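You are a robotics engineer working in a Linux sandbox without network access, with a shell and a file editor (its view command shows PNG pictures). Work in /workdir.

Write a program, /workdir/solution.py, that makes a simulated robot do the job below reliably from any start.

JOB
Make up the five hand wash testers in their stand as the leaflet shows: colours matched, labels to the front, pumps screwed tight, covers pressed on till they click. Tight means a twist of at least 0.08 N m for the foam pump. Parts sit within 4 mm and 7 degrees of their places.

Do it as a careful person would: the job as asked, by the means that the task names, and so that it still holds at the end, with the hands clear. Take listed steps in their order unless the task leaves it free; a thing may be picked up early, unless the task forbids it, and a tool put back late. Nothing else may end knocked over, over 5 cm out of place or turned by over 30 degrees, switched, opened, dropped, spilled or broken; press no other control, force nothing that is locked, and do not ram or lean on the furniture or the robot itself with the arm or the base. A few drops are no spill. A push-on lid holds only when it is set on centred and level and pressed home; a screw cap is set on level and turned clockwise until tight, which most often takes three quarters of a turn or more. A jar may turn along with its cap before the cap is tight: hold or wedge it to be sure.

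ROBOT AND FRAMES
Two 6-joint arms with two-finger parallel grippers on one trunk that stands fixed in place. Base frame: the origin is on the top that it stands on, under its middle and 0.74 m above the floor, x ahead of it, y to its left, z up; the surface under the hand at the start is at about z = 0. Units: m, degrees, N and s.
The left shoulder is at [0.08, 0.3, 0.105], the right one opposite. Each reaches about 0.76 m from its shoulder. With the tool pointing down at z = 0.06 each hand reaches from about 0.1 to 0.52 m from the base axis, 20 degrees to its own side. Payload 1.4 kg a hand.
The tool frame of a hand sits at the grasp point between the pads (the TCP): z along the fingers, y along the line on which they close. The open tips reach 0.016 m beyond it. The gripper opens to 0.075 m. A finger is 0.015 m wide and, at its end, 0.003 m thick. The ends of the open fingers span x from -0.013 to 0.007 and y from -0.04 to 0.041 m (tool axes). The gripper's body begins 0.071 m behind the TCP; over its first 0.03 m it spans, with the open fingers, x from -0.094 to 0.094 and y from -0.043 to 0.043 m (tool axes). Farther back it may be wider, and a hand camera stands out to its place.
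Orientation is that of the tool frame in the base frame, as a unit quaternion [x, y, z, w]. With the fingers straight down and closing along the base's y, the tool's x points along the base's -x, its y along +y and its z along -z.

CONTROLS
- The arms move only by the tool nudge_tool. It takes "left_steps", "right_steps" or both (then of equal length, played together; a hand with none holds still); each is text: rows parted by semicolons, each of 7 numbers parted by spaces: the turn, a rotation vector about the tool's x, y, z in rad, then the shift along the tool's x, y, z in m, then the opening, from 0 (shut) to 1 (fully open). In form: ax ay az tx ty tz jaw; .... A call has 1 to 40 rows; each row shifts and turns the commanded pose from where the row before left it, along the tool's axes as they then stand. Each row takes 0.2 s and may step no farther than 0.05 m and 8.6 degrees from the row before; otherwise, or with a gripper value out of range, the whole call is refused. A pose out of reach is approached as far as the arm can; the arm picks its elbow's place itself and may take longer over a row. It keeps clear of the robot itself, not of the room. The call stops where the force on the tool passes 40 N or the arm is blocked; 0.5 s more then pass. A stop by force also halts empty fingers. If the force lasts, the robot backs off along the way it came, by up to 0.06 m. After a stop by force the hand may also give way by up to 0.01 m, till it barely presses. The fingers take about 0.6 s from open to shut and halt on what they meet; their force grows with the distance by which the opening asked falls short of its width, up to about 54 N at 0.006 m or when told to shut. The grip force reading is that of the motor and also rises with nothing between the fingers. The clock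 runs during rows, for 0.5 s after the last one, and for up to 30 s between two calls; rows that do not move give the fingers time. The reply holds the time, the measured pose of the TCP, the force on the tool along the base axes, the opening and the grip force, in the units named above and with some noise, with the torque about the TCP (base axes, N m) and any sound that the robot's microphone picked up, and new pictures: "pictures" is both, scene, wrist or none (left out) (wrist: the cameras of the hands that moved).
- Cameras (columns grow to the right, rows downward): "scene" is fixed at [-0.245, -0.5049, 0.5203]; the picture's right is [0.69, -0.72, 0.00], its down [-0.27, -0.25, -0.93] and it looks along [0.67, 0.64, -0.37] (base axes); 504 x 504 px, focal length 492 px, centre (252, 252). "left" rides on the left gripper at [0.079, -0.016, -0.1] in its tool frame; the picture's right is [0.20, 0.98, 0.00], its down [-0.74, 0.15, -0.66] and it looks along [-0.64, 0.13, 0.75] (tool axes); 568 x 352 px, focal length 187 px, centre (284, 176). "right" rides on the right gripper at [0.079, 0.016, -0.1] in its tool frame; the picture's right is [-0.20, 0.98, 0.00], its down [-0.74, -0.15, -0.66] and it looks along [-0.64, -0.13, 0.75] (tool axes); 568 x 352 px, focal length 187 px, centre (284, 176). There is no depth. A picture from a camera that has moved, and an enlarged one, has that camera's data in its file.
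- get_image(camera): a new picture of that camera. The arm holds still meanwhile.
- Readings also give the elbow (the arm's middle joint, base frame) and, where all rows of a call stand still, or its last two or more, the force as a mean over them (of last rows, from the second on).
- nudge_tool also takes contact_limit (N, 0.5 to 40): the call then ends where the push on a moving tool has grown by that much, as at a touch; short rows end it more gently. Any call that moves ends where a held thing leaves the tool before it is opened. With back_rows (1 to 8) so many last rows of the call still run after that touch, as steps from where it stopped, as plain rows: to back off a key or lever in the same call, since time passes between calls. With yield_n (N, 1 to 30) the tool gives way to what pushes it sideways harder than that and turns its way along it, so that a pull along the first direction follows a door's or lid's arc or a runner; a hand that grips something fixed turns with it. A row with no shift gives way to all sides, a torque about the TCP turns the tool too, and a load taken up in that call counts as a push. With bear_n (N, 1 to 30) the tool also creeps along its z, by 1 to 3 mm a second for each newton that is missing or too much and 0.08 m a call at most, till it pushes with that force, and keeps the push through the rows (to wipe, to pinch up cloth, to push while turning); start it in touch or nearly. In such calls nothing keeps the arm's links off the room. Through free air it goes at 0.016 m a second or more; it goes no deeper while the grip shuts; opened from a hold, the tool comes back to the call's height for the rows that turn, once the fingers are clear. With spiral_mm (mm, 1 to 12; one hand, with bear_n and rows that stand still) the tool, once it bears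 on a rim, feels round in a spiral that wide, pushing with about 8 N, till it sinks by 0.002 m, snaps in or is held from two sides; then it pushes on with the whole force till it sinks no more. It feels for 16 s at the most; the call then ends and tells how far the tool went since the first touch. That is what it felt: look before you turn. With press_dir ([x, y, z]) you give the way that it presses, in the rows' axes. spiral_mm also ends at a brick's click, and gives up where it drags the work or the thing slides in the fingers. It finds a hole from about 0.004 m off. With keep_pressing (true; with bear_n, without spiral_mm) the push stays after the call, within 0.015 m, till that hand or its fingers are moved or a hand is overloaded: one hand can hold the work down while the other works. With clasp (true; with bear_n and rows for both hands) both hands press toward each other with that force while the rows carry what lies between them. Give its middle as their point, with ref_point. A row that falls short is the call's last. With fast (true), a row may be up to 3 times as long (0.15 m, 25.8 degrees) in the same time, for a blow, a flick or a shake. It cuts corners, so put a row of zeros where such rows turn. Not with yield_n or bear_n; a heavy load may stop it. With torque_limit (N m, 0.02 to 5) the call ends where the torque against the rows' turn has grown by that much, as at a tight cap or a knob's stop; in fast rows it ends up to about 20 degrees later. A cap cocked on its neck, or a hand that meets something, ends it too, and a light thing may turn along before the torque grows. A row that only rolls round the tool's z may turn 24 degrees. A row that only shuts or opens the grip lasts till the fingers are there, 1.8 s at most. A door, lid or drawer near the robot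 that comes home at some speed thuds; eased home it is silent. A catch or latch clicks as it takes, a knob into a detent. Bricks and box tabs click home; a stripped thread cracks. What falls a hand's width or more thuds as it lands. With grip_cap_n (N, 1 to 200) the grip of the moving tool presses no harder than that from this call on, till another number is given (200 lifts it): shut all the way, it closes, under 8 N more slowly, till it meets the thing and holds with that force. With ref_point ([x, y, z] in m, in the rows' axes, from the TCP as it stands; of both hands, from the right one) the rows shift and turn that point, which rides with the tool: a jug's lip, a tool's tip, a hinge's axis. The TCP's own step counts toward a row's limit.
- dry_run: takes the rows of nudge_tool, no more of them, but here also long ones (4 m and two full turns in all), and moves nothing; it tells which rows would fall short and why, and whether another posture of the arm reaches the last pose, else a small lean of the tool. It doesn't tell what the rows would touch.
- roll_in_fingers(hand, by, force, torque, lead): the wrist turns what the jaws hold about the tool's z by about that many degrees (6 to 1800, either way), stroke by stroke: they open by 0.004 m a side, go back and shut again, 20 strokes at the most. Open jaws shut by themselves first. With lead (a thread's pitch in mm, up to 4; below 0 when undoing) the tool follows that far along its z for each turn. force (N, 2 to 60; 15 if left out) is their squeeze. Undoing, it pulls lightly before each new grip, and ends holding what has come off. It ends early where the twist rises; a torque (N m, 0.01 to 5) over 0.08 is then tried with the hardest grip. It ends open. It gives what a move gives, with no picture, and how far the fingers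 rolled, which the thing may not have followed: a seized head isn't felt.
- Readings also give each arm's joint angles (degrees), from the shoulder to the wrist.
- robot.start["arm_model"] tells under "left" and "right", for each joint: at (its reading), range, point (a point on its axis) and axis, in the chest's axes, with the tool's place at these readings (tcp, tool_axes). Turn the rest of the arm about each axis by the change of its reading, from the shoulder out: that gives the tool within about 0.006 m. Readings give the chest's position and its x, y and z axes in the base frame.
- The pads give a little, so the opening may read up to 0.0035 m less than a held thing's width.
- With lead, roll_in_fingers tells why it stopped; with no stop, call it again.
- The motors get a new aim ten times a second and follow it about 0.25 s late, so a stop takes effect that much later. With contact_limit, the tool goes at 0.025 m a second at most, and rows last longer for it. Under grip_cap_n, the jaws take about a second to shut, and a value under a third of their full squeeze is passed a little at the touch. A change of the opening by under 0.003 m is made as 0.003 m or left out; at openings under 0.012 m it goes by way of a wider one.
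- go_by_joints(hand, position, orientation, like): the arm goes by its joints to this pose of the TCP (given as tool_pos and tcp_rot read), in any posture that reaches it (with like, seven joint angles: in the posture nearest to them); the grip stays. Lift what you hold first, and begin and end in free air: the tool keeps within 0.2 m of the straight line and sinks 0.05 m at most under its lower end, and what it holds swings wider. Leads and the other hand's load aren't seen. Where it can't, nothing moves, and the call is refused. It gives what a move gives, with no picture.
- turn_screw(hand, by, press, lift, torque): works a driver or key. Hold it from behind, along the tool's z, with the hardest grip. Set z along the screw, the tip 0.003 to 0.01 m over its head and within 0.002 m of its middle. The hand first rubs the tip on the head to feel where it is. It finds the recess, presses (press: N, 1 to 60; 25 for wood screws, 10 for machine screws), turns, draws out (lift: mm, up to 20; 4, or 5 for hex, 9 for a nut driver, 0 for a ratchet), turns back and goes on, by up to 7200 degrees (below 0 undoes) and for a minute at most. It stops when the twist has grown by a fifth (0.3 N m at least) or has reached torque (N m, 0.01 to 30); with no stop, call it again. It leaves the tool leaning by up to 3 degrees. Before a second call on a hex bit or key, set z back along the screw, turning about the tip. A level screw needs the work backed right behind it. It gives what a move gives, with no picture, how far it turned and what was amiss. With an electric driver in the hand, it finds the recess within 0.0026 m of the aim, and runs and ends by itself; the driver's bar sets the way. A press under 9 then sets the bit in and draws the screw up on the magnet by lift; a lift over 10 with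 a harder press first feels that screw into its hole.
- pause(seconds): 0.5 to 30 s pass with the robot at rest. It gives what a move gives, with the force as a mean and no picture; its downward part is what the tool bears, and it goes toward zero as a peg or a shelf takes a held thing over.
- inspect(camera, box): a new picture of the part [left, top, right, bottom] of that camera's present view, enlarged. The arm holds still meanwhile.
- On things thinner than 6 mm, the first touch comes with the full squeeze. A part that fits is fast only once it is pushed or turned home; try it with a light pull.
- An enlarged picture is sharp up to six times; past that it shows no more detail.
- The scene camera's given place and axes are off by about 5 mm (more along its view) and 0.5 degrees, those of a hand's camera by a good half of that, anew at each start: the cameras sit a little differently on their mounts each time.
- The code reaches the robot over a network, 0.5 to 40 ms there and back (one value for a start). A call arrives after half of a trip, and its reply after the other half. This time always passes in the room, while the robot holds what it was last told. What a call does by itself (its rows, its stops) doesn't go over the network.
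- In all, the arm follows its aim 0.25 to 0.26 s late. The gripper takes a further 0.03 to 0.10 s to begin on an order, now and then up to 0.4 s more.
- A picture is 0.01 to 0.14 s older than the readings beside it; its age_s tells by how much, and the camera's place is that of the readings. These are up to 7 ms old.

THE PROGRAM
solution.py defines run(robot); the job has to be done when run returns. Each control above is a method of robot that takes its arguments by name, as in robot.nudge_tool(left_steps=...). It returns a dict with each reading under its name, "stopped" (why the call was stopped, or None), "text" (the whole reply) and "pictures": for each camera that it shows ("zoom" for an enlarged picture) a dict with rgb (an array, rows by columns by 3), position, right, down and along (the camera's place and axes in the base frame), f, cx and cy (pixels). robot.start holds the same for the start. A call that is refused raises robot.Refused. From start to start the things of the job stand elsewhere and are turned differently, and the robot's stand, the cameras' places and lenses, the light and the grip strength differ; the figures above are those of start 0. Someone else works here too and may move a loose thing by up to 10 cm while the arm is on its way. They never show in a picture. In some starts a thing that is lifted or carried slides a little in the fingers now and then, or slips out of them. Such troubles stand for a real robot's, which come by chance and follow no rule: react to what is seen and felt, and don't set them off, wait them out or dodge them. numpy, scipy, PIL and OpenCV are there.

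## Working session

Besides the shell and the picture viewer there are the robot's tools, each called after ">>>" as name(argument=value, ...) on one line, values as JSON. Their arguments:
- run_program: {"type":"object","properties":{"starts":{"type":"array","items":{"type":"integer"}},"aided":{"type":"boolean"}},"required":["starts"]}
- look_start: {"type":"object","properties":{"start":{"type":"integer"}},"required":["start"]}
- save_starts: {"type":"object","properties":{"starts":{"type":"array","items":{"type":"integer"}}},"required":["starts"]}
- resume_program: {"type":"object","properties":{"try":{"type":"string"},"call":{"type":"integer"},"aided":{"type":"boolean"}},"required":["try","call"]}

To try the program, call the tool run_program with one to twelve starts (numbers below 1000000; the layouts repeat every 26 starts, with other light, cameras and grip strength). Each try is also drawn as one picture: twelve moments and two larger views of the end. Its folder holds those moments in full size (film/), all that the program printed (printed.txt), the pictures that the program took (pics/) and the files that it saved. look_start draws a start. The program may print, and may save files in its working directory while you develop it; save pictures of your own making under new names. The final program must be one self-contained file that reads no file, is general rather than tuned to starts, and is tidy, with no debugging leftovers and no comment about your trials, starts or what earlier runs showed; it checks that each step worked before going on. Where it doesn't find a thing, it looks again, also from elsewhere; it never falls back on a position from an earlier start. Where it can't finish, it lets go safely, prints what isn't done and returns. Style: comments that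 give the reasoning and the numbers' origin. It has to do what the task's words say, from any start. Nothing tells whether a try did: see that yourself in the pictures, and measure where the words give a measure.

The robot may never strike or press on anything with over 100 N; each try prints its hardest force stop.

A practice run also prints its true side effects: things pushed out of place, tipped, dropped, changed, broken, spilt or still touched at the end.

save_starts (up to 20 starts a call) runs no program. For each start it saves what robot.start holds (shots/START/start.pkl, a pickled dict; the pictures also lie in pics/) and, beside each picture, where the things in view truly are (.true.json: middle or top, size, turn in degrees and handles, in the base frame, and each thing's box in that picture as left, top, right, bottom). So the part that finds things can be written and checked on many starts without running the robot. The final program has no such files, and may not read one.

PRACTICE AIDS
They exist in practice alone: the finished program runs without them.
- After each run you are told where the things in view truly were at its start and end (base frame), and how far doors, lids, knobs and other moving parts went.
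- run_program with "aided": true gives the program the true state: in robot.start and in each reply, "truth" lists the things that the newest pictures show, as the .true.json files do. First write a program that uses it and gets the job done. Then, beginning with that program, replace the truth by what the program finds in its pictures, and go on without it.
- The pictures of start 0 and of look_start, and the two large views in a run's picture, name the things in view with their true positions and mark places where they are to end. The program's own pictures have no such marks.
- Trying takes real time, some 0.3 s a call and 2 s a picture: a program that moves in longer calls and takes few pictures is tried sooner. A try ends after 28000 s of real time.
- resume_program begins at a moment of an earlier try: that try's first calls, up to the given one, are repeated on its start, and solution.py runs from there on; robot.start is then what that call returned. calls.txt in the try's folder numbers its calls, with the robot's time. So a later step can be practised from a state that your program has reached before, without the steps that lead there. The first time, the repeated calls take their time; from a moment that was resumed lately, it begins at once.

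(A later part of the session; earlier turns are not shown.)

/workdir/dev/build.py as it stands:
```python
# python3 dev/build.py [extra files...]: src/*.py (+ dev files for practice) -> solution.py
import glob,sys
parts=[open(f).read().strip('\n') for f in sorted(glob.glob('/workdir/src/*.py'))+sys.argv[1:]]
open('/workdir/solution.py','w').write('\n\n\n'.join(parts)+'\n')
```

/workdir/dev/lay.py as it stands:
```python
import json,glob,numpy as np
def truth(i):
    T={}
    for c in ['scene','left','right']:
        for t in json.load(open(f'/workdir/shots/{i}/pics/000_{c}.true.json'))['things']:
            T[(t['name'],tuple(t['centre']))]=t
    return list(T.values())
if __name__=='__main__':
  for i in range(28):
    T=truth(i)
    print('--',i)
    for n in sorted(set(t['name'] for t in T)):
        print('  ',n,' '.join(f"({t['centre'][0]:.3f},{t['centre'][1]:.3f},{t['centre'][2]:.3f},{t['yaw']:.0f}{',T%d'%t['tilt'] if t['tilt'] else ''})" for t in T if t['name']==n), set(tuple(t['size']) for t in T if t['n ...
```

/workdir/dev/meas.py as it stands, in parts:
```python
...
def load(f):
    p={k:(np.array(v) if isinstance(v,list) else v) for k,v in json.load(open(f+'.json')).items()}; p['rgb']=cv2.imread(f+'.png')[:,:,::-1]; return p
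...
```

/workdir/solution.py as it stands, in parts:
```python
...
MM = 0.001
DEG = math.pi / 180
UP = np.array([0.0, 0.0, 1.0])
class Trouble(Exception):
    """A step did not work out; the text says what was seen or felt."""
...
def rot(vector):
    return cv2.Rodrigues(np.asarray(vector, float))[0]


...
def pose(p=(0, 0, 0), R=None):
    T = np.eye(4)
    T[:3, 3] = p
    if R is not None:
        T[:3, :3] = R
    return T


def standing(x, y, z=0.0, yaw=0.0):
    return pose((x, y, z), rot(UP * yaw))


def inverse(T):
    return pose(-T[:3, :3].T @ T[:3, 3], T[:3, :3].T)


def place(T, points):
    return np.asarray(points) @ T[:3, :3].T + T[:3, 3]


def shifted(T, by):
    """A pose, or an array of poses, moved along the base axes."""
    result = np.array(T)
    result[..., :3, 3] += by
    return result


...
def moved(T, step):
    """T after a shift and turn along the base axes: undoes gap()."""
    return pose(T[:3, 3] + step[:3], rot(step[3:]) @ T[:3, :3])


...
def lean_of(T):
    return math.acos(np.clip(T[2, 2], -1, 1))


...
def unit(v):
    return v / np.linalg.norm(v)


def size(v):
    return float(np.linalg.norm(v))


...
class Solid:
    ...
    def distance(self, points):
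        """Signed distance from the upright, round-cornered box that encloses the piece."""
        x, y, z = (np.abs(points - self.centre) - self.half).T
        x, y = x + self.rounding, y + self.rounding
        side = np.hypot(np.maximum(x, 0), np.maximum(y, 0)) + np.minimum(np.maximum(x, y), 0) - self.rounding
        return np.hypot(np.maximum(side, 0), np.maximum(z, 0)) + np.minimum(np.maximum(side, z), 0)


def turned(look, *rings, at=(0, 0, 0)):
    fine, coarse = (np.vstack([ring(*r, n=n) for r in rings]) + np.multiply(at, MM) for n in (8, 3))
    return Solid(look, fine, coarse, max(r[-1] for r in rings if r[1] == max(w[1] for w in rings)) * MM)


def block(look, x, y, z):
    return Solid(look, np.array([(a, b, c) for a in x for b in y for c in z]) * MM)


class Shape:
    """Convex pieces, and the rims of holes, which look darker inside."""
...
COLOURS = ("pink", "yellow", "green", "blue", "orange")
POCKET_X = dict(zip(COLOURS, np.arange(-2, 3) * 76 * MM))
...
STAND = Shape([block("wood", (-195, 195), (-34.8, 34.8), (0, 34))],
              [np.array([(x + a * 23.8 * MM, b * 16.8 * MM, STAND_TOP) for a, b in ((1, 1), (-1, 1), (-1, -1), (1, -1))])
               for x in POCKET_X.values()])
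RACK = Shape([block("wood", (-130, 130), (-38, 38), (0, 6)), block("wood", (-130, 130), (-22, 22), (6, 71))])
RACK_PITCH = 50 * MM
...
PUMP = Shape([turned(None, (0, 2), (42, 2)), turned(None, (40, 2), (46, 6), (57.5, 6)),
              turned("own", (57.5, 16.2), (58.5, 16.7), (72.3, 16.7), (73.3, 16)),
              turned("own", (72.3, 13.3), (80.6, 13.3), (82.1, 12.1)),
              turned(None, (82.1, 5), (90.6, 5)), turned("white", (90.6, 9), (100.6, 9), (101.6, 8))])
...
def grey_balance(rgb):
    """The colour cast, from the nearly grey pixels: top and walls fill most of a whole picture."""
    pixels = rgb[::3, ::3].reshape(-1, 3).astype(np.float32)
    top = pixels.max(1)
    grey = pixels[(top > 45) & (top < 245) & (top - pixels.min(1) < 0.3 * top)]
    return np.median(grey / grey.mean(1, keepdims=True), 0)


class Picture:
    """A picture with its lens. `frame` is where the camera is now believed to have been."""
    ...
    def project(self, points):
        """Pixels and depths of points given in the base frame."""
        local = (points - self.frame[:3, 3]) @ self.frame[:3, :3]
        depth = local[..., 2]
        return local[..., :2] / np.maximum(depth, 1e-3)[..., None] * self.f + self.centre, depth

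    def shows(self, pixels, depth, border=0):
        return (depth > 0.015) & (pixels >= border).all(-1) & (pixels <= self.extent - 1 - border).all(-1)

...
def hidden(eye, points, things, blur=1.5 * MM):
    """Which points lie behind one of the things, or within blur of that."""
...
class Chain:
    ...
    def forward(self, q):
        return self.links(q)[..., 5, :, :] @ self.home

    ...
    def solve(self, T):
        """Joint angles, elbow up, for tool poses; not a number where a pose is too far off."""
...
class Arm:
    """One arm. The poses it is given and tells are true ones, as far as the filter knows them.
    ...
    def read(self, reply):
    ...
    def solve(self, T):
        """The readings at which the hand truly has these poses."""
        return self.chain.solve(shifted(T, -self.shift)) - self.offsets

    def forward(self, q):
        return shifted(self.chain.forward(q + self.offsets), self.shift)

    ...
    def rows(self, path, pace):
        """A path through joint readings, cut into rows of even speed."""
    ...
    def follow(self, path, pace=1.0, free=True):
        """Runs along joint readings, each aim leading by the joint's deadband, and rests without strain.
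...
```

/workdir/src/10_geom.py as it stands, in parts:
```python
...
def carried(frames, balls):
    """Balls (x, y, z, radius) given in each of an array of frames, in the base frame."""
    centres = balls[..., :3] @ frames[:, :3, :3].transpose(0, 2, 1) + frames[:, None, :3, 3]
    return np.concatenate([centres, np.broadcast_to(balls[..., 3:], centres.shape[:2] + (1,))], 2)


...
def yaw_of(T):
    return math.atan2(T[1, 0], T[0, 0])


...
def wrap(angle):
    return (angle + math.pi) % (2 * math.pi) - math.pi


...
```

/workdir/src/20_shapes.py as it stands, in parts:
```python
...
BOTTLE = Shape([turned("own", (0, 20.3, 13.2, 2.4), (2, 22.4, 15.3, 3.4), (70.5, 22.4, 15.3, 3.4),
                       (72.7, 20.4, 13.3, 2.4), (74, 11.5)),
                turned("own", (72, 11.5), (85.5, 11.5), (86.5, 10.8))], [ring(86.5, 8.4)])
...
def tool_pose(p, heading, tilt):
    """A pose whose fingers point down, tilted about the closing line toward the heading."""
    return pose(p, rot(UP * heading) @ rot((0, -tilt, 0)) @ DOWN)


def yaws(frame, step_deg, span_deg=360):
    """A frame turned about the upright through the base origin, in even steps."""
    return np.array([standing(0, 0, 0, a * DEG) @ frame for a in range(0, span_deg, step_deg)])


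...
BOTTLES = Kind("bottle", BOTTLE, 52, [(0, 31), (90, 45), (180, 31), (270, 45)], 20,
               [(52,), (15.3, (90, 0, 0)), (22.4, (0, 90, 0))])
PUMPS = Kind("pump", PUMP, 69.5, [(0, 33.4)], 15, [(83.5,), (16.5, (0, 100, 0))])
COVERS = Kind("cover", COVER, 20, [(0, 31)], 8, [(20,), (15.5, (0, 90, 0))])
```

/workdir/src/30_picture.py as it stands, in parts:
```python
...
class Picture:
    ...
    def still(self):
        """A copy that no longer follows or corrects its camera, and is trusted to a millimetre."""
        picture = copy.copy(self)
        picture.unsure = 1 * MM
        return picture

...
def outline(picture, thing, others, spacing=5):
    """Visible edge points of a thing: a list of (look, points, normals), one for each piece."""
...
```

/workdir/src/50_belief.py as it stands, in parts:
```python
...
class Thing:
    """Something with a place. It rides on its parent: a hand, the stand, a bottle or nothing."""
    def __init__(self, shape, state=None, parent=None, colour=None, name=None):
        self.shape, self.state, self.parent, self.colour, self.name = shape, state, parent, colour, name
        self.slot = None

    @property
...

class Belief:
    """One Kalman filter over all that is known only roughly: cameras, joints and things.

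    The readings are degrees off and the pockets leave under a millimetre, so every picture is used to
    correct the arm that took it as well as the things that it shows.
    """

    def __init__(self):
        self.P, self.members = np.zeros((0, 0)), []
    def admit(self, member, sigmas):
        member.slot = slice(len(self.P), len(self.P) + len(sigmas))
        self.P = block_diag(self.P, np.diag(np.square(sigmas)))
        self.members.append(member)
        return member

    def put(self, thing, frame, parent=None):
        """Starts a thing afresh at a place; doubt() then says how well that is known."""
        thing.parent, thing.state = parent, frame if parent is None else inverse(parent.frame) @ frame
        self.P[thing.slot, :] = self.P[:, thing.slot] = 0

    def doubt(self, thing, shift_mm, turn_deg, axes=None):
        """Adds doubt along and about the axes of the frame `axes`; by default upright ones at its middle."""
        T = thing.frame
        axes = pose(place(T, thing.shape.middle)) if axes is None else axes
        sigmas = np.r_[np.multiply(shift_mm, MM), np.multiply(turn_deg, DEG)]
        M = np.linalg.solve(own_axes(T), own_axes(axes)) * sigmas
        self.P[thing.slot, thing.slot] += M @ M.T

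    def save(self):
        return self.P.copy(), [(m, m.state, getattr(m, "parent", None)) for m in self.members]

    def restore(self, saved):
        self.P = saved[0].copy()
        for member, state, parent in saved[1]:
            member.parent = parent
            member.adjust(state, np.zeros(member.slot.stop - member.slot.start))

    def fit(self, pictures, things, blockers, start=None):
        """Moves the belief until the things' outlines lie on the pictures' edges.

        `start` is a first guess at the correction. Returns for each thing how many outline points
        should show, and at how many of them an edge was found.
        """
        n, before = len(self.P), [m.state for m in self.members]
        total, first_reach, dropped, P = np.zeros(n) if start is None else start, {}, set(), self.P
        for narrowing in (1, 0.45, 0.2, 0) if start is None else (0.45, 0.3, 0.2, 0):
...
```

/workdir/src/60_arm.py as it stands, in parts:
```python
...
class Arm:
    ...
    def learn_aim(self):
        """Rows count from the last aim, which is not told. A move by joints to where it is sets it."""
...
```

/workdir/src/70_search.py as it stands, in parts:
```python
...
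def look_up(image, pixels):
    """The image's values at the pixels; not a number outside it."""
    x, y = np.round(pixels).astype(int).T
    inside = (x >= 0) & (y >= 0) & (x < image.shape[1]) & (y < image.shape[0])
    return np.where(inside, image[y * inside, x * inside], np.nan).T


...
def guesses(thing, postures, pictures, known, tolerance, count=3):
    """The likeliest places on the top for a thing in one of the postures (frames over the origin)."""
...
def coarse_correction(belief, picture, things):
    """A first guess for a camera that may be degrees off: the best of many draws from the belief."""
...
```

```bash
cd /workdir && python3 - <<'E'
p='/workdir/src/50_belief.py'; s=open(p).read()
s=s.replace("        self.slot = None\n","        self.slot, self.found = None, False\n",1)
s=s.replace('''class Belief:''','''class Part(Thing):
    """A bottle, pump or cover. `facing` sums up the signs that a bottle's label is on its -y face."""

    def __init__(self, kind, colour):
        super().__init__(kind.shape, np.eye(4), colour=colour, name=f"{colour} {kind.name}")
        self.kind, self.facing = kind, 0.0

    @property
    def upright(self):
        return lean_of(self.frame) < 25 * DEG


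class Belief:''')
open(p,'w').write(s)
E
cat > src/75_world.py <<'E'
# ---------------------------------------------------------------- the work top as seen

TURN_ABOUT = standing(0, 0, 0, math.pi)


def patch(xs, y, zs):
    return np.array([(x, y, z) for x in xs for z in zs]) * MM


class World:
    """The robot, the things of the job, and all looking at them."""

    def __init__(self, robot):
        self.robot, self.belief = robot, Belief()
        first = robot.start["pictures"]
        self.balance = {name: grey_balance(data["rgb"]) for name, data in first.items()}
        lenses = {name: Picture(data, None, 1).frame for name, data in first.items()}
        self.camera = self.belief.admit(Thing(None, lenses["scene"]), [5 * MM, 5 * MM, 8 * MM] + [0.5 * DEG] * 3)
        self.arms = [Arm(robot, side, self.belief, lenses[side]) for side in ("left", "right")]
        self.stand, self.rack = Thing(STAND, np.eye(4), name="stand"), Thing(RACK, np.eye(4), name="rack")
        self.stand.facing = 0.0
        self.bottles, self.pumps, self.covers = ({c: Part(kind, c) for c in COLOURS} for kind in (BOTTLES, PUMPS, COVERS))
        self.parts = [*self.bottles.values(), *self.pumps.values(), *self.covers.values()]
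        self.things = [self.belief.admit(thing, np.zeros(6)) for thing in [self.stand, self.rack] + self.parts]

    def known(self, but=None):
        return [thing for thing in self.things if thing.found and thing is not but]

    def blockers(self):
        return self.known() + [thing for arm in self.arms for thing in arm.body]

    def lay(self, thing, frame, shift_mm, turn_deg):
        """Takes a thing to rest by itself at about this place. Only a pump can rest at various slants."""
        self.belief.put(thing, frame)
        self.belief.doubt(thing, (shift_mm, shift_mm, 0.2), (0.15, 0.15, turn_deg))
        if thing.shape is PUMP:
            slant = (1, 1, 0) if thing.upright else (0, 7, 0)
            self.belief.doubt(thing, (0.5, 0.5, 0.5), slant, thing.frame @ pose(thing.kind.grip))
        thing.found = True

    # ---- pictures

    def shoot(self, arm=None, focus=None):
        """A picture from a hand or from the scene camera; with a focus, enlarged to just hold these points."""
        name, camera = (arm.side, arm.lens) if arm else ("scene", self.camera)
        if focus is None:
            data = self.robot.get_image(camera=name)["pictures"][name]
        else:
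            whole = Picture(self.robot.start["pictures"][name], camera, 1)
            whole.frame = camera.frame
            pixels = np.clip(whole.project(focus)[0], 0, whole.extent)
            half = whole.extent / 2 * np.clip(1.15 * (np.ptp(pixels, axis=0) / whole.extent).max(), 1 / 6, 0.9)
            middle = np.clip((pixels.max(0) + pixels.min(0)) / 2, half, whole.extent - half)
            box = np.round(np.r_[middle - half, middle + half]).astype(int).tolist()
            data = self.robot.inspect(camera=name, box=box)["pictures"]["zoom"]
        picture = Picture(data, camera, self.balance[name])
        picture.frame = camera.frame
        return picture

    def fit(self, picture, things=None):
        """Corrects the belief by a picture and tells how well each thing's outline was met.

        If little fits, the camera may be far off and is searched for first; if that fails too, the
        picture is not used.
        """
        things = self.known() if things is None else things
        saved = self.belief.save()
        for search in (False, True):
            start = coarse_correction(self.belief, picture, things) if search else None
            support = self.belief.fit([picture], things, self.blockers(), start)
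            if share_met(sum(support.values(), np.zeros(2))) > 0.4:
                self.read_faces(picture)
                return support
            self.belief.restore(saved)
        picture.frame = picture.camera.frame
        return {thing: counts * (1, 0) for thing, counts in support.items()}

    def read_faces(self, picture):
        """Weighs up which side has the stand's tags and which side of each bottle has its label."""
        for thing in [self.stand, *self.bottles.values()]:
            if thing.found:
                for sign, frame in ((1, thing.frame), (-1, thing.frame @ TURN_ABOUT)):
                    thing.facing += sign * self.front_sign(picture, thing, frame)
                if thing.facing < 0:
                    self.turn_about(thing)

    def front_sign(self, picture, thing, frame):
        """Above 0 if the -y face, with the thing at frame, looks like a front; below 0 if it looks plain."""
        eye = picture.frame[:3, 3]
        if unit(eye - place(frame, thing.shape.middle + (0, thing.shape.low[1], 0))) @ frame[:3, 1] > -0.2:
            return 0.0

        def seen(points, look):
            points = place(frame, points)
            pixels, depth = picture.project(points)
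            free = picture.shows(pixels, depth) & ~hidden(eye, points, [b for b in self.blockers() if b not in (thing, picture.camera)])
            return look_up(picture.share(look), pixels[free])

        if thing is self.stand:
            tags = [patch(x / MM + np.arange(-20, 21, 8), -34.8, (11, 23)) for x in POCKET_X.values()]
            painted = sum(seen(tag, colour).sum() for tag, colour in zip(tags, COLOURS))
            return (painted - seen(np.vstack(tags), "wood").sum()) / 30
        # Paint above and below the label shows that nothing unknown hides the face.
        border, label = (seen(patch(range(-14, 15, 7), -15.3, zs), thing.colour) for zs in ((22, 68), (36, 44, 52, 60)))
        return (1 - 2 * label).sum() / 20 if len(border) >= 3 and border.mean() > 0.6 else 0.0

    def turn_about(self, thing):
        """Swaps a thing's front and back in the belief; its outline, and what rides on it, stay put."""
        for rider in self.things:
            if rider.parent is thing:
                rider.state = TURN_ABOUT @ rider.state
        thing.state, thing.facing = thing.state @ TURN_ABOUT, -thing.facing
        signs = np.array([-1, -1, 1, -1, -1, 1])
        self.belief.P[thing.slot, :] *= signs[:, None]
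        self.belief.P[:, thing.slot] *= signs

    # ---- searching

    def try_places(self, thing, frames, pictures, shift_mm=5, turn_deg=8):
        """Fits the thing from each of the frames. Returns the best share of its outline met, and where."""
        saved, was_found, best = self.belief.save(), thing.found, (0.0, None)
        for frame in frames:
            self.lay(thing, frame, shift_mm, turn_deg)
            share = share_met(self.belief.fit(pictures, [thing], self.blockers())[thing])
            best = max(best, (share, thing.frame), key=lambda pair: pair[0])
            self.belief.restore(saved)
        thing.found = was_found
        return best

    def find(self, part, pictures, every_way=False):
        """Searches the whole top for a part, the proper way up first."""
        pictures, best = [picture.still() for picture in pictures], (0.0, None)
        for k, rest in enumerate(part.kind.rests):
            if best[0] < 0.65 and (k == 0 or every_way or part.kind is PUMPS):
                postures = yaws(rest, 15) if k else rest[None] if part.kind.round else yaws(rest, 20, 180)
                frames = guesses(part, postures, pictures, self.known(but=part), 5 * MM)
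                best = max(best, self.try_places(part, frames, pictures), key=lambda pair: pair[0])
        if best[0] > 0.4:
            self.lay(part, best[1], 2.5, 4)
            part.facing = 0.0
        return best[0] > 0.4

    def find_stand(self, pictures):
        """Finds the stand in the picture that shows it best. That may be from a camera still degrees off."""
        saved, best = self.belief.save(), (0.0, None, None)
        for picture in pictures:
            picture.frame = picture.camera.frame
            for frame in guesses(self.stand, yaws(np.eye(4), 6, 180), [picture], [], 10 * MM, count=4):
                self.lay(self.stand, frame, 25, 8)
                share = share_met(self.belief.fit([picture], [self.stand], self.blockers())[self.stand], 150)
                best = max(best, (share, self.belief.save(), picture), key=lambda triple: triple[0])
                self.belief.restore(saved)
        self.stand.found = best[0] > 0.3
        if self.stand.found:
            self.belief.restore(best[1])
            self.stand.facing = 0.0
            for picture in pictures:
                picture.frame = picture.camera.frame
            self.read_faces(best[2])
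        return best[2]

    def find_rack(self, pictures):
        """The rack lies along the pumps that hang in it; any of its five holes may be empty."""
        spots = np.array([p.frame[:3, 3] for p in self.pumps.values() if p.found and p.upright and p.parent is None])
        if len(spots) >= 2:
            spots *= (1, 1, 0)
            along = np.linalg.svd(spots - spots.mean(0))[2][0]
            centres = [spots[0] + along * k * RACK_PITCH for k in range(-2, 3)]
            frames = [standing(*c, math.atan2(along[1], along[0])) for c in centres
                      if np.abs((spots - c) @ along).max() < 2.5 * RACK_PITCH]
            share, frame = self.try_places(self.rack, frames, [picture.still() for picture in pictures], 3, 1.5)
            if share > 0.25:
                self.lay(self.rack, frame, 2, 1)


def share_met(counts, discount=15):
    """The share of an outline that was met by edges; a short outline counts for less."""
    return counts[1] / (counts[0] + discount)
E
cat > src/80_plan.py <<'E'
# ---------------------------------------------------------------- planning

FAR = 0.03    # clearances over this make no difference
POLE = Thing(Shape([turned(None, (0, 55), (90, 55)), turned(None, (90, 40), (600, 40))]), np.eye(4))
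ARM_BASE = Shape([block(None, (-45, 40), (-105, 105), (0, 22)), turned(None, (0, 52), (150, 52))])


def clearances(balls, things):
    """For each set of balls (sets, balls, 4): how near it comes to the top and to each thing."""
    points, radius = balls[..., :3].reshape(-1, 3), balls[..., 3].ravel()
    low, high = points.min(0) - radius.max() - FAR, points.max(0) + radius.max() + FAR
    columns = [(points[:, 2] - radius).reshape(len(balls), -1).min(1)]
    for thing in things:
        least, middle = np.full(len(points), FAR), place(thing.frame, thing.shape.middle)
        if size(middle - np.clip(middle, low, high)) < thing.shape.radius:
            local = place(inverse(thing.frame), points)
            near = np.flatnonzero(np.maximum(thing.shape.low - local, local - thing.shape.high).max(1) < FAR + radius)
            for solid in thing.shape.solids:
                least[near] = np.minimum(least[near], solid.distance(local[near]) - radius[near])
        columns.append(least.reshape(len(balls), -1).min(1))
    return np.minimum(np.array(columns).T, FAR)


def crowding(clearance, wanted):
    return ((np.maximum(wanted - clearance, 0) / wanted) ** 2).sum(-1)


def eased(arm, T, most_deg=60):
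    """The readings for a pose, leant outward as little as the wrist's range demands; None if that fails."""
    outward = unit((T[:3, 3] - arm.chain.points[0]) * (1, 1, 0))
    q = arm.solve(np.array([moved(T, np.r_[0, 0, 0, np.cross(outward, UP) * a * DEG]) for a in range(0, most_deg + 1, 3)]))
    good = arm.chain.room(q) > 3 * DEG
    return q[good.argmax()] if good.any() else None


class Planner:
    """Chooses arms, grasps and ways that are in reach and keep clear of things."""

    def __init__(self, world):
        self.world = world
        self.fixed = [POLE] + [Thing(ARM_BASE, pose(arm.chain.points[0] * (1, 1, 0))) for arm in world.arms]
        self.surroundings = []

    def fence_in(self):
        """Presumes a wall, the leaflet and other goods just beyond the things of the job.

        They are not searched for, so the hand keeps out of these spaces as far as the job lets it.
        """
        world = self.world
        spots = np.array([thing.frame[:3, 3] for thing in world.known()]) / MM
        wall = max(spots[:, 1].max() + 50, 420)
        self.surroundings = [Thing(Shape([block(None, (-300, 900), (wall, wall + 200), (0, 900))]), np.eye(4))]
        if world.rack.found:
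            corners = place(world.rack.frame, RACK.corners) / MM
            foot, right = corners[:, 0].max() + 15, corners[:, 1].min() - 15
            left = min([wall] + [y - 35 for x, y, _ in spots if x > foot and y > 200])
            foot = max([foot] + [x + 20 for x, y, _ in spots if right < y < left])
            board = Shape([block(None, (0, 200), (-700, left), (0, 450))])
            self.surroundings += [Thing(board, pose((foot * MM, 0, 0), rot((0, 25 * DEG, 0)))),
                                  Thing(Shape([block(None, (270, 700), (-700, right), (0, 85))]), np.eye(4)),
                                  Thing(Shape([block(None, (150, 700), (-700, -470), (0, 450))]), np.eye(4))]

    def obstacles(self, but):
        return [thing for thing in self.world.known() if thing not in but] + self.fixed

    def rate(self, arm, tools, offsets, opening, but):
        """The cost of working at each tool pose; infinite where it can't be done.

        offsets: functions that give the other poses which the hand passes through there.
        """
        cost, opening = np.full(len(tools), np.inf), np.broadcast_to(opening, len(tools))
        # Things rest on level ground, so the pads close level, and from above.
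        chosen = np.flatnonzero((np.abs(tools[:, 2, 1]) < 0.13) & (tools[:, 2, 2] < -0.25))
        q = np.array([arm.solve(offset(tools[chosen])) for offset in offsets])
        room = arm.chain.room(q).min(0)
        chosen, q, room = chosen[room > 2.5 * DEG], q[:, room > 2.5 * DEG], room[room > 2.5 * DEG]
        if len(chosen):
            balls = np.concatenate([arm.balls(each, opening[chosen]) for each in q], 1)
            hard, soft = clearances(balls, self.obstacles(but)), clearances(balls, self.surroundings)[:, 1:]
            tilt = np.arccos(-tools[chosen, 2, 2])
            cost[chosen] = (np.where(hard.min(1) > 0.5 * MM, 3 * crowding(hard, 12 * MM), np.inf) + crowding(soft, 12 * MM)
                            + crowding(room[:, None], 12 * DEG) + (tilt / (45 * DEG)) ** 2)
        return cost

    def route(self, arm, goal):
        """Readings that lead to the goal readings: straight, or over two raised corners."""
        ends = arm.forward(np.array([arm.q, goal]))
        ways = [[goal]]
        for height in (0.13, 0.17, 0.21, 0.25, 0.3):
            corners = [eased(arm, shifted(T, UP * max(height - T[2, 3], 0))) if height > T[2, 3] else q
                       for T, q in zip(ends, (arm.q, goal))]
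            if all(corner is not None for corner in corners):
                ways.append(corners + [goal])
                # Drawn in toward the shoulder half way, the hand passes inside what stands far out.
                T = arm.forward(sum(corners) / 2)
                inner = eased(arm, shifted(T, (arm.chain.points[0] - T[:3, 3]) * (0.25, 0.25, 0)))
                if inner is not None:
                    ways.append([corners[0], inner, corners[1], goal])
        other = next(a for a in self.world.arms if a is not arm)
        things = self.obstacles([arm.held]) + other.body
        best = (np.inf, None, None)
        for way in ways:
            q = arm.rows(np.array([arm.q] + way), 0.4)
            balls, lean = arm.balls(q, arm.width), 0
            if arm.held:
                frames = arm.forward(q) @ arm.held.state
                balls = np.concatenate([balls, carried(frames, np.c_[arm.held.shape.corners, 0 * arm.held.shape.corners[:, 0]])], 1)
                lean = np.arccos(np.clip(frames[:, 2, 2], -1, 1)).max() * (arm.held.kind is BOTTLES)
            hard, soft = clearances(balls, things), clearances(balls, self.surroundings)[:, 1:]
            # No way can be clearer than its own ends.
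            deepest = (hard - np.minimum(np.minimum(hard[0], hard[-1]), 0)).min()
            cost = (3 * crowding(hard, 0.025).sum() + crowding(soft, 0.025).sum() / 2 + 0.1 * len(q)
                    + (lean / (20 * DEG)) ** 2 + 1e4 * max(-deepest, 0) / FAR)
            best = min(best, (cost, deepest, way), key=lambda triple: triple[0])
        if best[1] < -3 * MM:
            raise Trouble(f"the {arm.side} arm has no clear way")
        return best[2]
E
cat > src/85_survey.py <<'E'
# ---------------------------------------------------------------- looking round

# Left hand's x, y, z, heading and tilt; mirrored for the right. They lie above all the parts, see the whole
# top between them, and turn the wrist enough to tell its joints' offsets apart.
LOOKOUTS = [(0.22, 0.22, 0.25, -10, 20), (0.25, 0.16, 0.21, -80, 10), (0.28, 0.28, 0.20, 35, 10)]
PARKED = (0.21, 0.30, 0.30, 0, 40)


def lookout(arm, x, y, z, heading, tilt):
    sign = 1 if arm.side == "left" else -1
    return eased(arm, tool_pose((x, sign * y, z), sign * heading * DEG, tilt * DEG))


class Surveyor:
    """Moves the arms about to find the things."""

    def __init__(self, robot):
        self.world = World(robot)
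        self.planner = Planner(self.world)
        self.belief, self.arms = self.world.belief, self.world.arms

    def travel(self, arm, q):
        for other in self.arms:
            if other is not arm:
                self.park(other)
        arm.learn_aim()
        arm.follow(self.planner.route(arm, q))

    def park(self, arm):
        q = lookout(arm, *PARKED)
        if np.abs(q - arm.q).max() > 25 * DEG:
            arm.learn_aim()
            arm.follow(self.planner.route(arm, q))

    def first_survey(self):
        world = self.world
        for arm in self.arms:
            # The fingers' outline tells where the camera sits on the hand.
            picture = Picture(world.robot.start["pictures"][arm.side], arm.lens, world.balance[arm.side])
            self.belief.fit([picture], arm.fingers, [])
            arm.learn_aim()
            arm.follow([eased(arm, shifted(arm.frame, (-0.02, 0, 0.09))), lookout(arm, *LOOKOUTS[0])])
        fresh = [world.shoot(arm) for arm in self.arms] + [world.shoot()]
        used = world.find_stand(fresh)
        for picture in fresh:
            if picture is not used:
                world.fit(picture)
        for picture in fresh:
            picture.frame = picture.camera.frame
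        stills = [picture.still() for picture in fresh]
        for arm in self.arms:
            for view in LOOKOUTS[1:]:
                self.travel(arm, lookout(arm, *view))
                picture = world.shoot(arm)
                world.fit(picture)
                stills.append(picture.still())
        for part in world.parts:
            world.find(part, stills)
        world.find_rack(stills)
        for picture in stills:
            world.read_faces(picture)
        self.planner.fence_in()
        return stills
E
cat > dev/log.py <<'E'
import pickle,time
class Logged:
    """practice only: records every call"""
    def __init__(s,robot):
        s.r=robot; s.start=robot.start; s.Refused=robot.Refused; s.calls=[]; s.truth=robot.start.get('truth'); s.t=0
    def __getattr__(s,name):
        def call(**kw):
            if name=='nudge_tool': kw.setdefault('pictures','none')
            try: r=getattr(s.r,name)(**kw)
            except s.Refused as e: s.calls.append((name,kw,str(e))); raise
            s.t=r.get('time',s.t)
            if r.get('truth'): s.truth=r['truth']
            q=dict(r); q['pictures']={c:{k:v for k,v in p.items() if k!='rgb'} for c,p in r.get('pictures',{}).items()}
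            s.calls.append((name,kw,q)); return r
        return call
    def dump(s): pickle.dump((s.start,s.calls),open('log.pkl','wb'))
E
cat > dev/x4.py <<'E'
def run(robot):
    robot=Logged(robot)
    try:
        S=Surveyor(robot); t=time.process_time(); S.first_survey(); print('cpu',time.process_time()-t,'missing',[p.name for p in S.world.things if not p.found])
    finally: robot.dump()
E
python3 dev/build.py dev/log.py dev/x4.py && python3 - <<'E'
import pickle,sys; sys.path.insert(0,'/workdir')
from solution import *
class R: start=pickle.load(open('/workdir/shots/3/start.pkl','rb'))
S=Surveyor(R)
for a in S.arms:
    for v in LOOKOUTS+[PARKED]:
        q=lookout(a,*v); print(np.round(q/DEG), np.round(a.forward(q)[:3,2],2)); print(len(S.planner.route(a,q)))
E
```

```text
[ 28. -28.  97.  83.  96.  17.] [ 0.46 -0.12 -0.88]
1
[ 39. -10.  93.  83.  84. -41.] [ 0.11 -0.23 -0.97]
1
[  3. -11.  96.  84.  96.  37.] [ 0.19  0.09 -0.98]
1
[  0. -38.  92.  83.  90.   0.] [ 0.68 -0.   -0.73]
1
[ 28. -28.  97.  83.  96.  17.] [ 0.46  0.12 -0.88]
1
[ 39. -10.  93.  83.  84. -41.] [ 0.11  0.23 -0.97]
1
[  3. -11.  96.  84.  96.  37.] [ 0.19 -0.09 -0.98]
1
[ -0. -38.  92.  83.  90.  -0.] [ 0.68 -0.   -0.73]
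1
```

>>> run_program(starts=[0,6,23], aided=true)

```text
start 0: the program ran to its end; ended at 30 s after 17 calls; force stops 0; side effects: none; picture: runs/013_start0/film.png
truly, at the start (base frame, m): tester stand middle [0.286, 0.166, 0.017], turned -97.0 degrees; tester bottle middle [0.444, 0.204, 0.044], turned -13.0 degrees; tester bottle middle [0.251, 0.459, 0.044], turned 131.0 degrees; tester bottle middle [0.442, 0.346, 0.044], turned 136.0 degrees; tester bottle middle [0.46, 0.452, 0.044], turned 71.0 degrees; tester bottle middle [0.529, 0.442, 0.044], turned -170.0 degrees; foam pump middle [0.425, 0.03, 0.065], turned -98.0 degrees; pump cover middle [0.381, 0.318, 0.017], turned 85.0 degrees; foam pump middle [0.405, -0.119, 0.065], turned -48.0 degrees; pump cover middle [0.429, 0.264, 0.017], turned 111.0 degrees; foam pump middle [0.432, 0.079, 0.065], turned 2.0 degrees; pump cover middle [0.396, 0.422, 0.017], turned 76.0 degrees; foam pump middle [0.418, -0.02, 0.065], turned 52.0 degrees; pump cover middle [0.416, 0.145, 0.017], turned 96.0 degrees; foam pump middle [0.411, -0.069, 0.065], turned 102.0 degrees; pump cover middle [0.349, 0.492, 0.017], turned -128.0 degrees
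truly, at the end (base frame, m): tester stand middle [0.286, 0.166, 0.017], turned -97.0 degrees; tester bottle middle [0.444, 0.204, 0.044], turned -13.0 degrees; tester bottle middle [0.251, 0.459, 0.044], turned 131.0 degrees; tester bottle middle [0.442, 0.346, 0.044], turned 136.0 degrees; tester bottle middle [0.46, 0.452, 0.044], turned 71.0 degrees; tester bottle middle [0.529, 0.442, 0.044], turned -170.0 degrees; pump cover middle [0.381, 0.318, 0.017], turned 85.0 degrees; foam pump middle [0.405, -0.119, 0.065], turned -48.0 degrees; pump cover middle [0.429, 0.264, 0.017], turned 111.0 degrees; foam pump middle [0.432, 0.079, 0.065], turned 2.0 degrees; pump cover middle [0.396, 0.422, 0.017], turned 76.0 degrees; pump cover middle [0.416, 0.145, 0.017], turned 96.0 degrees; foam pump middle [0.411, -0.069, 0.065], turned 102.0 degrees; pump cover middle [0.349, 0.492, 0.017], turned -128.0 degrees; figure nine tile middle [0.36, -0.284, 0.032], turned -90.0 degrees; figure four tile middle [0.36, -0.228, 0.032], turned -90.0 degrees
cpu 10.289066595 missing ['stand', 'rack', 'pink bottle', 'orange bottle', 'pink pump', 'yellow pump', 'blue pump', 'orange pump', 'yellow cover', 'blue cover']

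start 6: the program ran to its end; ended at 30 s after 17 calls; force stops 0; side effects: none; picture: runs/013_start6/film.png
truly, at the start (base frame, m): tester stand middle [0.234, 0.054, 0.017], turned -83.0 degrees; tester bottle middle [0.217, 0.361, 0.044], turned -32.0 degrees; tester bottle middle [0.318, 0.417, 0.044], turned 29.0 degrees; tester bottle middle [0.498, -0.235, 0.044], turned 16.0 degrees; tester bottle middle [0.424, 0.187, 0.044], turned 158.0 degrees; tester bottle middle [0.455, 0.349, 0.044], turned 171.0 degrees; foam pump middle [0.4, -0.055, 0.065], turned -90.0 degrees; pump cover middle [0.437, 0.12, 0.017], turned 119.0 degrees; foam pump middle [0.382, -0.286, 0.022], turned -133.0 degrees; pump cover middle [0.331, 0.139, 0.017], turned 107.0 degrees; foam pump middle [0.4, -0.005, 0.065], turned 10.0 degrees; pump cover middle [0.445, 0.263, 0.017], turned 86.0 degrees; foam pump middle [0.4, -0.105, 0.065], turned 60.0 degrees; pump cover middle [0.341, 0.068, 0.017], turned 82.0 degrees; foam pump middle [0.4, -0.155, 0.065], turned 110.0 degrees; pump cover middle [0.32, 0.338, 0.017], turned 71.0 degrees
truly, at the end (base frame, m): tester stand middle [0.234, 0.054, 0.017], turned -83.0 degrees; tester bottle middle [0.217, 0.361, 0.044], turned -32.0 degrees; tester bottle middle [0.318, 0.417, 0.044], turned 29.0 degrees; tester bottle middle [0.498, -0.235, 0.044], turned 16.0 degrees; tester bottle middle [0.424, 0.187, 0.044], turned 158.0 degrees; tester bottle middle [0.455, 0.349, 0.044], turned 171.0 degrees; foam pump middle [0.4, -0.055, 0.065], turned -90.0 degrees; pump cover middle [0.437, 0.12, 0.017], turned 119.0 degrees; foam pump middle [0.382, -0.286, 0.022], turned -133.0 degrees; pump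 cover middle [0.331, 0.139, 0.017], turned 107.0 degrees; foam pump middle [0.4, -0.005, 0.065], turned 10.0 degrees; pump cover middle [0.445, 0.263, 0.017], turned 86.0 degrees; foam pump middle [0.4, -0.105, 0.065], turned 60.0 degrees; pump cover middle [0.341, 0.068, 0.017], turned 82.0 degrees; foam pump middle [0.4, -0.155, 0.065], turned 110.0 degrees; pump cover middle [0.32, 0.338, 0.017], turned 71.0 degrees
cpu 9.266627149 missing ['yellow cover']

start 23: the program ran to its end; ended at 30 s after 17 calls; force stops 0; side effects: none; picture: runs/013_start23/film.png
truly, at the start (base frame, m): tester stand middle [0.196, 0.062, 0.017], turned 93.0 degrees; tester bottle middle [0.334, 0.144, 0.044], turned -89.0 degrees; tester bottle middle [0.467, 0.372, 0.044], turned -158.0 degrees; tester bottle middle [0.338, 0.076, 0.044], turned -83.0 degrees; tester bottle middle [0.083, 0.095, 0.044], turned 59.0 degrees; tester bottle middle [0.357, 0.265, 0.044], turned -82.0 degrees; foam pump middle [0.321, -0.053, 0.065], turned -95.0 degrees; pump cover middle [0.229, 0.299, 0.017], turned -144.0 degrees; foam pump middle [0.307, -0.202, 0.065], turned -45.0 degrees; pump cover middle [0.285, 0.216, 0.017], turned 64.0 degrees; foam pump middle [0.326, -0.003, 0.065], turned 5.0 degrees; pump cover middle [0.295, 0.274, 0.017], turned 76.0 degrees; foam pump middle [0.317, -0.103, 0.065], turned 55.0 degrees; pump cover middle [0.279, 0.104, 0.017], turned -146.0 degrees; foam pump middle [0.312, -0.153, 0.065], turned 105.0 degrees; pump cover middle [0.37, 0.329, 0.017], turned 79.0 degrees
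truly, at the end (base frame, m): tester stand middle [0.196, 0.062, 0.017], turned 93.0 degrees; tester bottle middle [0.334, 0.144, 0.044], turned -89.0 degrees; tester bottle middle [0.467, 0.372, 0.044], turned -158.0 degrees; tester bottle middle [0.338, 0.076, 0.044], turned -83.0 degrees; tester bottle middle [0.083, 0.095, 0.044], turned 59.0 degrees; tester bottle middle [0.357, 0.265, 0.044], turned -82.0 degrees; foam pump middle [0.321, -0.053, 0.065], turned -95.0 degrees; pump cover middle [0.229, 0.299, 0.017], turned -144.0 degrees; foam pump middle [0.307, -0.202, 0.065], turned -45.0 degrees; pump cover middle [0.285, 0.216, 0.017], turned 64.0 degrees; foam pump middle [0.326, -0.003, 0.065], turned 5.0 degrees; pump cover middle [0.295, 0.274, 0.017], turned 76.0 degrees; foam pump middle [0.317, -0.103, 0.065], turned 55.0 degrees; pump cover middle [0.279, 0.104, 0.017], turned -146.0 degrees; foam pump middle [0.312, -0.153, 0.065], turned 105.0 degrees; pump cover middle [0.37, 0.329, 0.017], turned 79.0 degrees
cpu 10.897332101 missing ['green bottle', 'green pump', 'pink cover', 'yellow cover', 'green cover']
```

```bash
cd /workdir && ls runs/013_start0/pics | tr '\n' ' '; cat > dev/rp.py <<'E'
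# offline replay helpers
import pickle,sys,glob,time,os
for f in sorted(glob.glob('/workdir/src/*.py')): exec(compile(open(f).read(),f,'exec'))
np.set_printoptions(precision=2,suppress=True,linewidth=170)
class End(Exception): pass
class Replay:
    class Refused(Exception): pass
    def __init__(s,d):
        s.d=d; s.start,s.calls=pickle.load(open(d+'/log.pkl','rb'))[:2]; s.k=0; s.truth=s.start.get('truth'); s.t=0
    def __getattr__(s,name):
        def call(**kw):
            while s.k<len(s.calls) and s.calls[s.k][0]!=name: print('   (skip',s.k+1,s.calls[s.k][0],'wanted',name,')'); s.k+=1
            if s.k>=len(s.calls): raise End()
            n,k0,r=s.calls[s.k]; s.k+=1
            if isinstance(r,str): raise s.Refused(r)
            r=dict(r); s.t=r.get('time',s.t); s.truth=r.get('truth') or s.truth
            r['pictures']={c:dict(p,rgb=cv2.imread(f'{s.d}/pics/{s.k:03d}_{c}.png')[:,:,::-1]) for c,p in r['pictures'].items()}
            return r
        return call
def draw(p,things,blockers,sc=1):
    im=cv2.resize((255*(np.clip(p.rgb,0,255)/255)**.7).astype(np.uint8)[:,:,::-1],None,fx=sc,fy=sc,interpolation=cv2.INTER_CUBIC).copy()
    for o in things:
        for look,X,n in outline(p,o,[b for b in blockers if b is not p.camera],spacing=5/sc):
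            for u in p.project(X)[0]: cv2.circle(im,tuple(np.round(((u+.5)*sc-.5)*16).astype(int)),10,(255,255,0),-1,16,4)
    return im
def tile(ims,cols,out='/workdir/dev/m.png'):
    h=max(i.shape[0] for i in ims);w=max(i.shape[1] for i in ims); ims=[np.pad(i,((0,h-i.shape[0]),(0,w-i.shape[1]),(0,0))) for i in ims]
    ims+=[0*ims[0]]*(-len(ims)%cols); cv2.imwrite(out,np.vstack([np.hstack(ims[k:k+cols]) for k in range(0,len(ims),cols)]))
NAMES={'bottle':'tester bottle','pump':'foam pump','cover':'pump cover','stand':'tester stand'}
def compare(W,truth):
    # errors after the best planar alignment
    rows=[]
    for t in W.known():
        nm=NAMES.get(t.name.split()[-1]); c=place(t.frame,t.shape.middle); T=[x for x in truth if x['name']==nm]
        if T: x=min(T,key=lambda x:size(x['centre']-c)); rows.append((t,c,np.array(x['centre']),x))
    if len(rows)<3: return 'too few'
    A=np.array([r[1] for r in rows]);B=np.array([r[2] for r in rows]); w=np.ones(len(A))
    for it in range(6):
        x=np.linalg.lstsq(np.vstack([np.c_[w,0*w,-A[:,1]*w],np.c_[0*w,w,A[:,0]*w]]),np.r_[(B-A)[:,0]*w,(B-A)[:,1]*w],rcond=None)[0]
        e=B-A-np.c_[x[0]-x[2]*A[:,1],x[1]+x[2]*A[:,0],0*w]; d=np.linalg.norm(e,axis=1)/MM; w=1/(1+(d/3)**2)
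    bad=[f'{r[0].name}:{dd:.0f}mm' for r,dd in zip(rows,d) if dd>4]
    bad+=[f'{r[0].name}:yaw{wrap(yaw_of(r[0].frame)+x[2]-r[3]["yaw"]*DEG)/DEG:.0f}' for r in rows if r[0].shape in(BOTTLE,STAND) and abs(wrap(yaw_of(r[0].frame)+x[2]-r[3]['yaw']*DEG))>4*DEG]
    return f'gauge {x[0]/MM:.0f},{x[1]/MM:.0f},{x[2]/DEG:.1f} median {np.median(d):.1f} bad {bad} missing {[t.name for t in W.things if not t.found]}'
E
cat > dev/r1.py <<'E'
exec(open('/workdir/dev/rp.py').read())
from lay import truth
ims=[]
for d in sys.argv[1:]:
    R=Replay(d); S=Surveyor(R); W=S.world; t=time.time(); st=S.first_survey()
    print(d,'%.0fs'%(time.time()-t),compare(W,truth(int(d.split('start')[1])%26)))
    ims+=[draw(p,W.known(),W.known()) for p in st]
if len(sys.argv)==2: tile(ims,3)
E
python3 dev/r1.py runs/013_start{6,23}; python3 dev/r1.py runs/013_start0
```

```text
000_left.json 000_left.png 000_right.json 000_right.png 000_scene.json 000_scene.png 006_left.json 006_left.png 007_right.json 007_right.png 008_scene.json 008_scene.png 012_left.json 012_left.png 014_left.json 014_left.png 018_right.json 018_right.png 021_right.json 021_right.png [ WARN:0@0.310] global loadsave.cpp:275 findDecoder imread_('runs/013_start6/pics/005_left.png'): can't open/read file: check file path/integrity
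Traceback (most recent call last):
  File "/workdir/dev/r1.py", line 5, in <module>
    R=Replay(d); S=Surveyor(R); W=S.world; t=time.time(); st=S.first_survey()
                                                             ~~~~~~~~~~~~~~^^
  File "/workdir/src/85_survey.py", line 43, in first_survey
    fresh = [world.shoot(arm) for arm in self.arms] + [world.shoot()]
             ~~~~~~~~~~~^^^^^
  File "/workdir/src/75_world.py", line 47, in shoot
    data = self.robot.get_image(camera=name)["pictures"][name]
           ~~~~~~~~~~~~~~~~~~~~^^^^^^^^^^^^^
  File "<string>", line 17, in call
TypeError: 'NoneType' object is not subscriptable
[ WARN:0@0.259] global loadsave.cpp:275 findDecoder imread_('runs/013_start0/pics/005_left.png'): can't open/read file: check file path/integrity
Traceback (most recent call last):
  File "/workdir/dev/r1.py", line 5, in <module>
    R=Replay(d); S=Surveyor(R); W=S.world; t=time.time(); st=S.first_survey()
                                                             ~~~~~~~~~~~~~~^^
  File "/workdir/src/85_survey.py", line 43, in first_survey
    fresh = [world.shoot(arm) for arm in self.arms] + [world.shoot()]
             ~~~~~~~~~~~^^^^^
  File "/workdir/src/75_world.py", line 47, in shoot
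    data = self.robot.get_image(camera=name)["pictures"][name]
           ~~~~~~~~~~~~~~~~~~~~^^^^^^^^^^^^^
  File "<string>", line 17, in call
TypeError: 'NoneType' object is not subscriptable
```

View /workdir/dev/m.png

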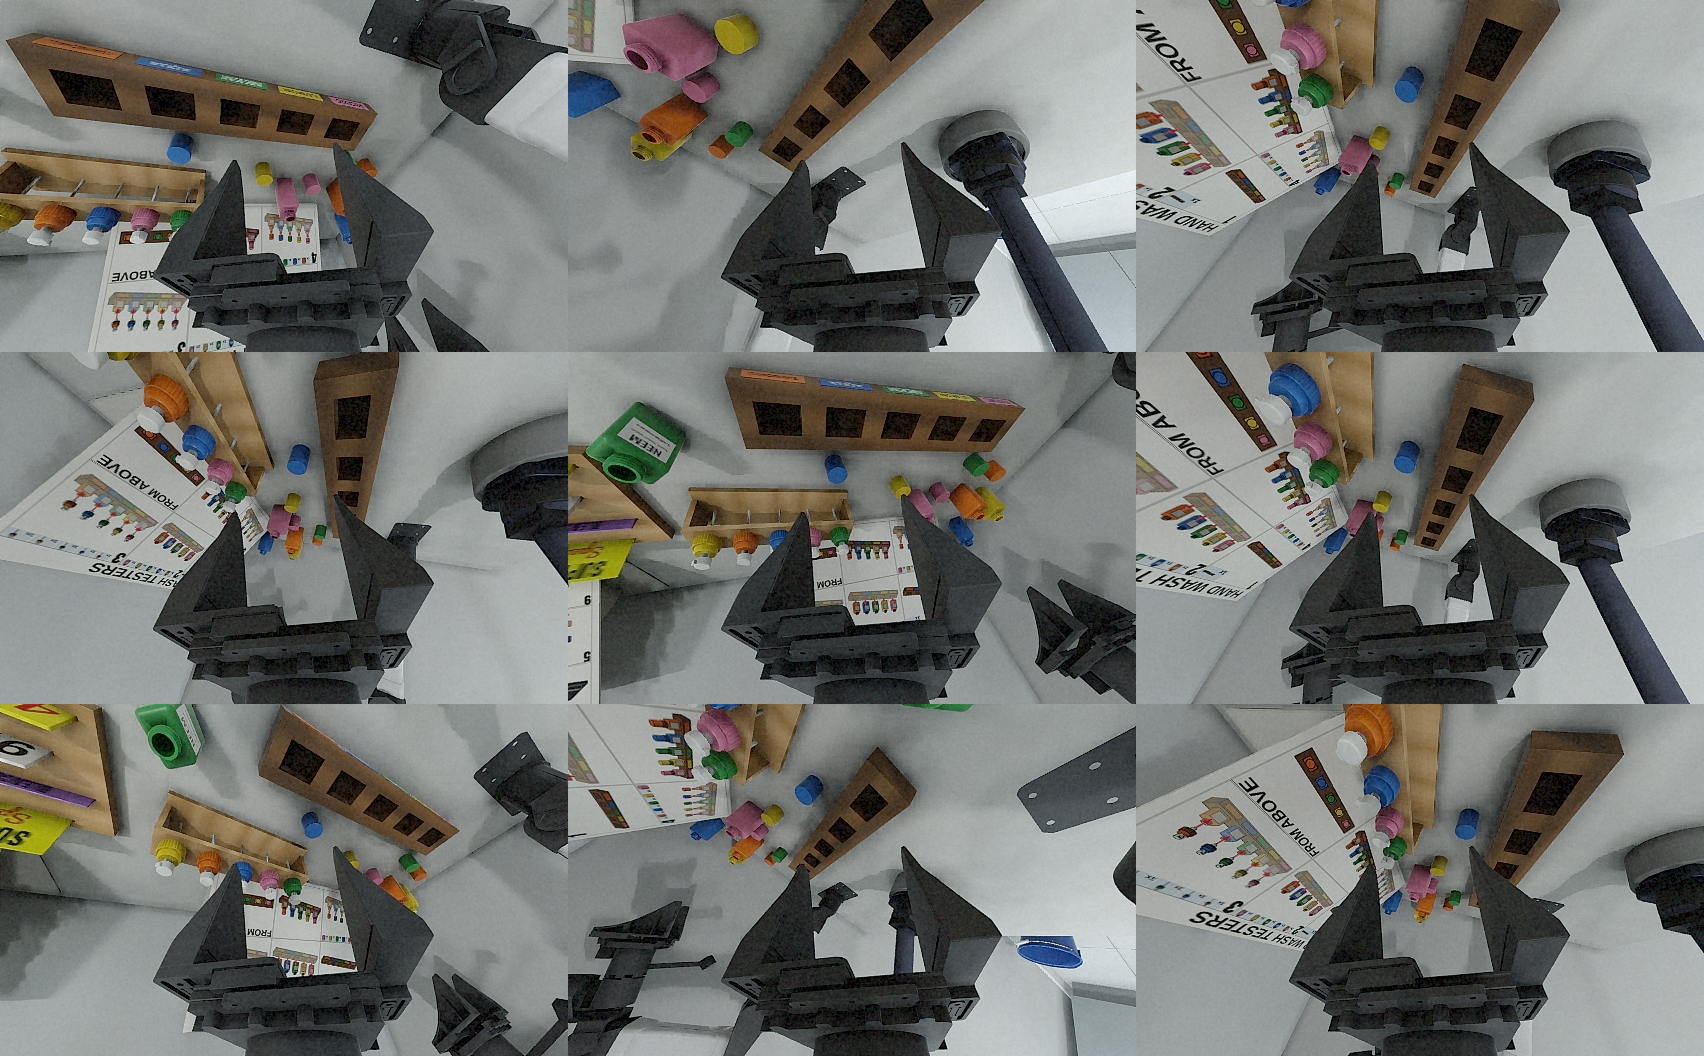

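```bash
cd /workdir && python3 - <<'E'
p='dev/rp.py'; s=open(p).read()
s=s.replace("s.k=0; s.truth","""s.k=0; F=iter(sorted((f for f in glob.glob(d+'/pics/*.png') if '/000_' not in f),key=lambda f:int(f.split('/')[-1].split('_')[0])))
        s.files={k+1:{c:next(F) for c in sorted(r['pictures'])} for k,(n,kw,r) in enumerate(s.calls) if not isinstance(r,str)}; s.truth""")
s=s.replace("cv2.imread(f'{s.d}/pics/{s.k:03d}_{c}.png')","cv2.imread(s.files[s.k][c])")
open(p,'w').write(s)
E
python3 dev/r1.py runs/013_start{6,23}; python3 dev/r1.py runs/013_start0
```

```text
runs/013_start6 10s gauge 4,0,0.3 median 2.1 bad ['yellow pump:149mm', 'stand:yaw-180'] missing ['green bottle', 'yellow cover']
runs/013_start23 7s gauge -4,-2,0.3 median 1.1 bad ['pink cover:5mm', 'green cover:6mm', 'orange cover:8mm', 'pink bottle:yaw-7'] missing []
runs/013_start0 10s gauge 12,-9,0.9 median 1.9 bad ['green bottle:5mm', 'blue bottle:5mm', 'yellow bottle:yaw5'] missing ['stand', 'rack', 'pink bottle', 'orange bottle', 'pink pump', 'yellow pump', 'blue pump', 'orange pump', 'yellow cover', 'blue cover']
```

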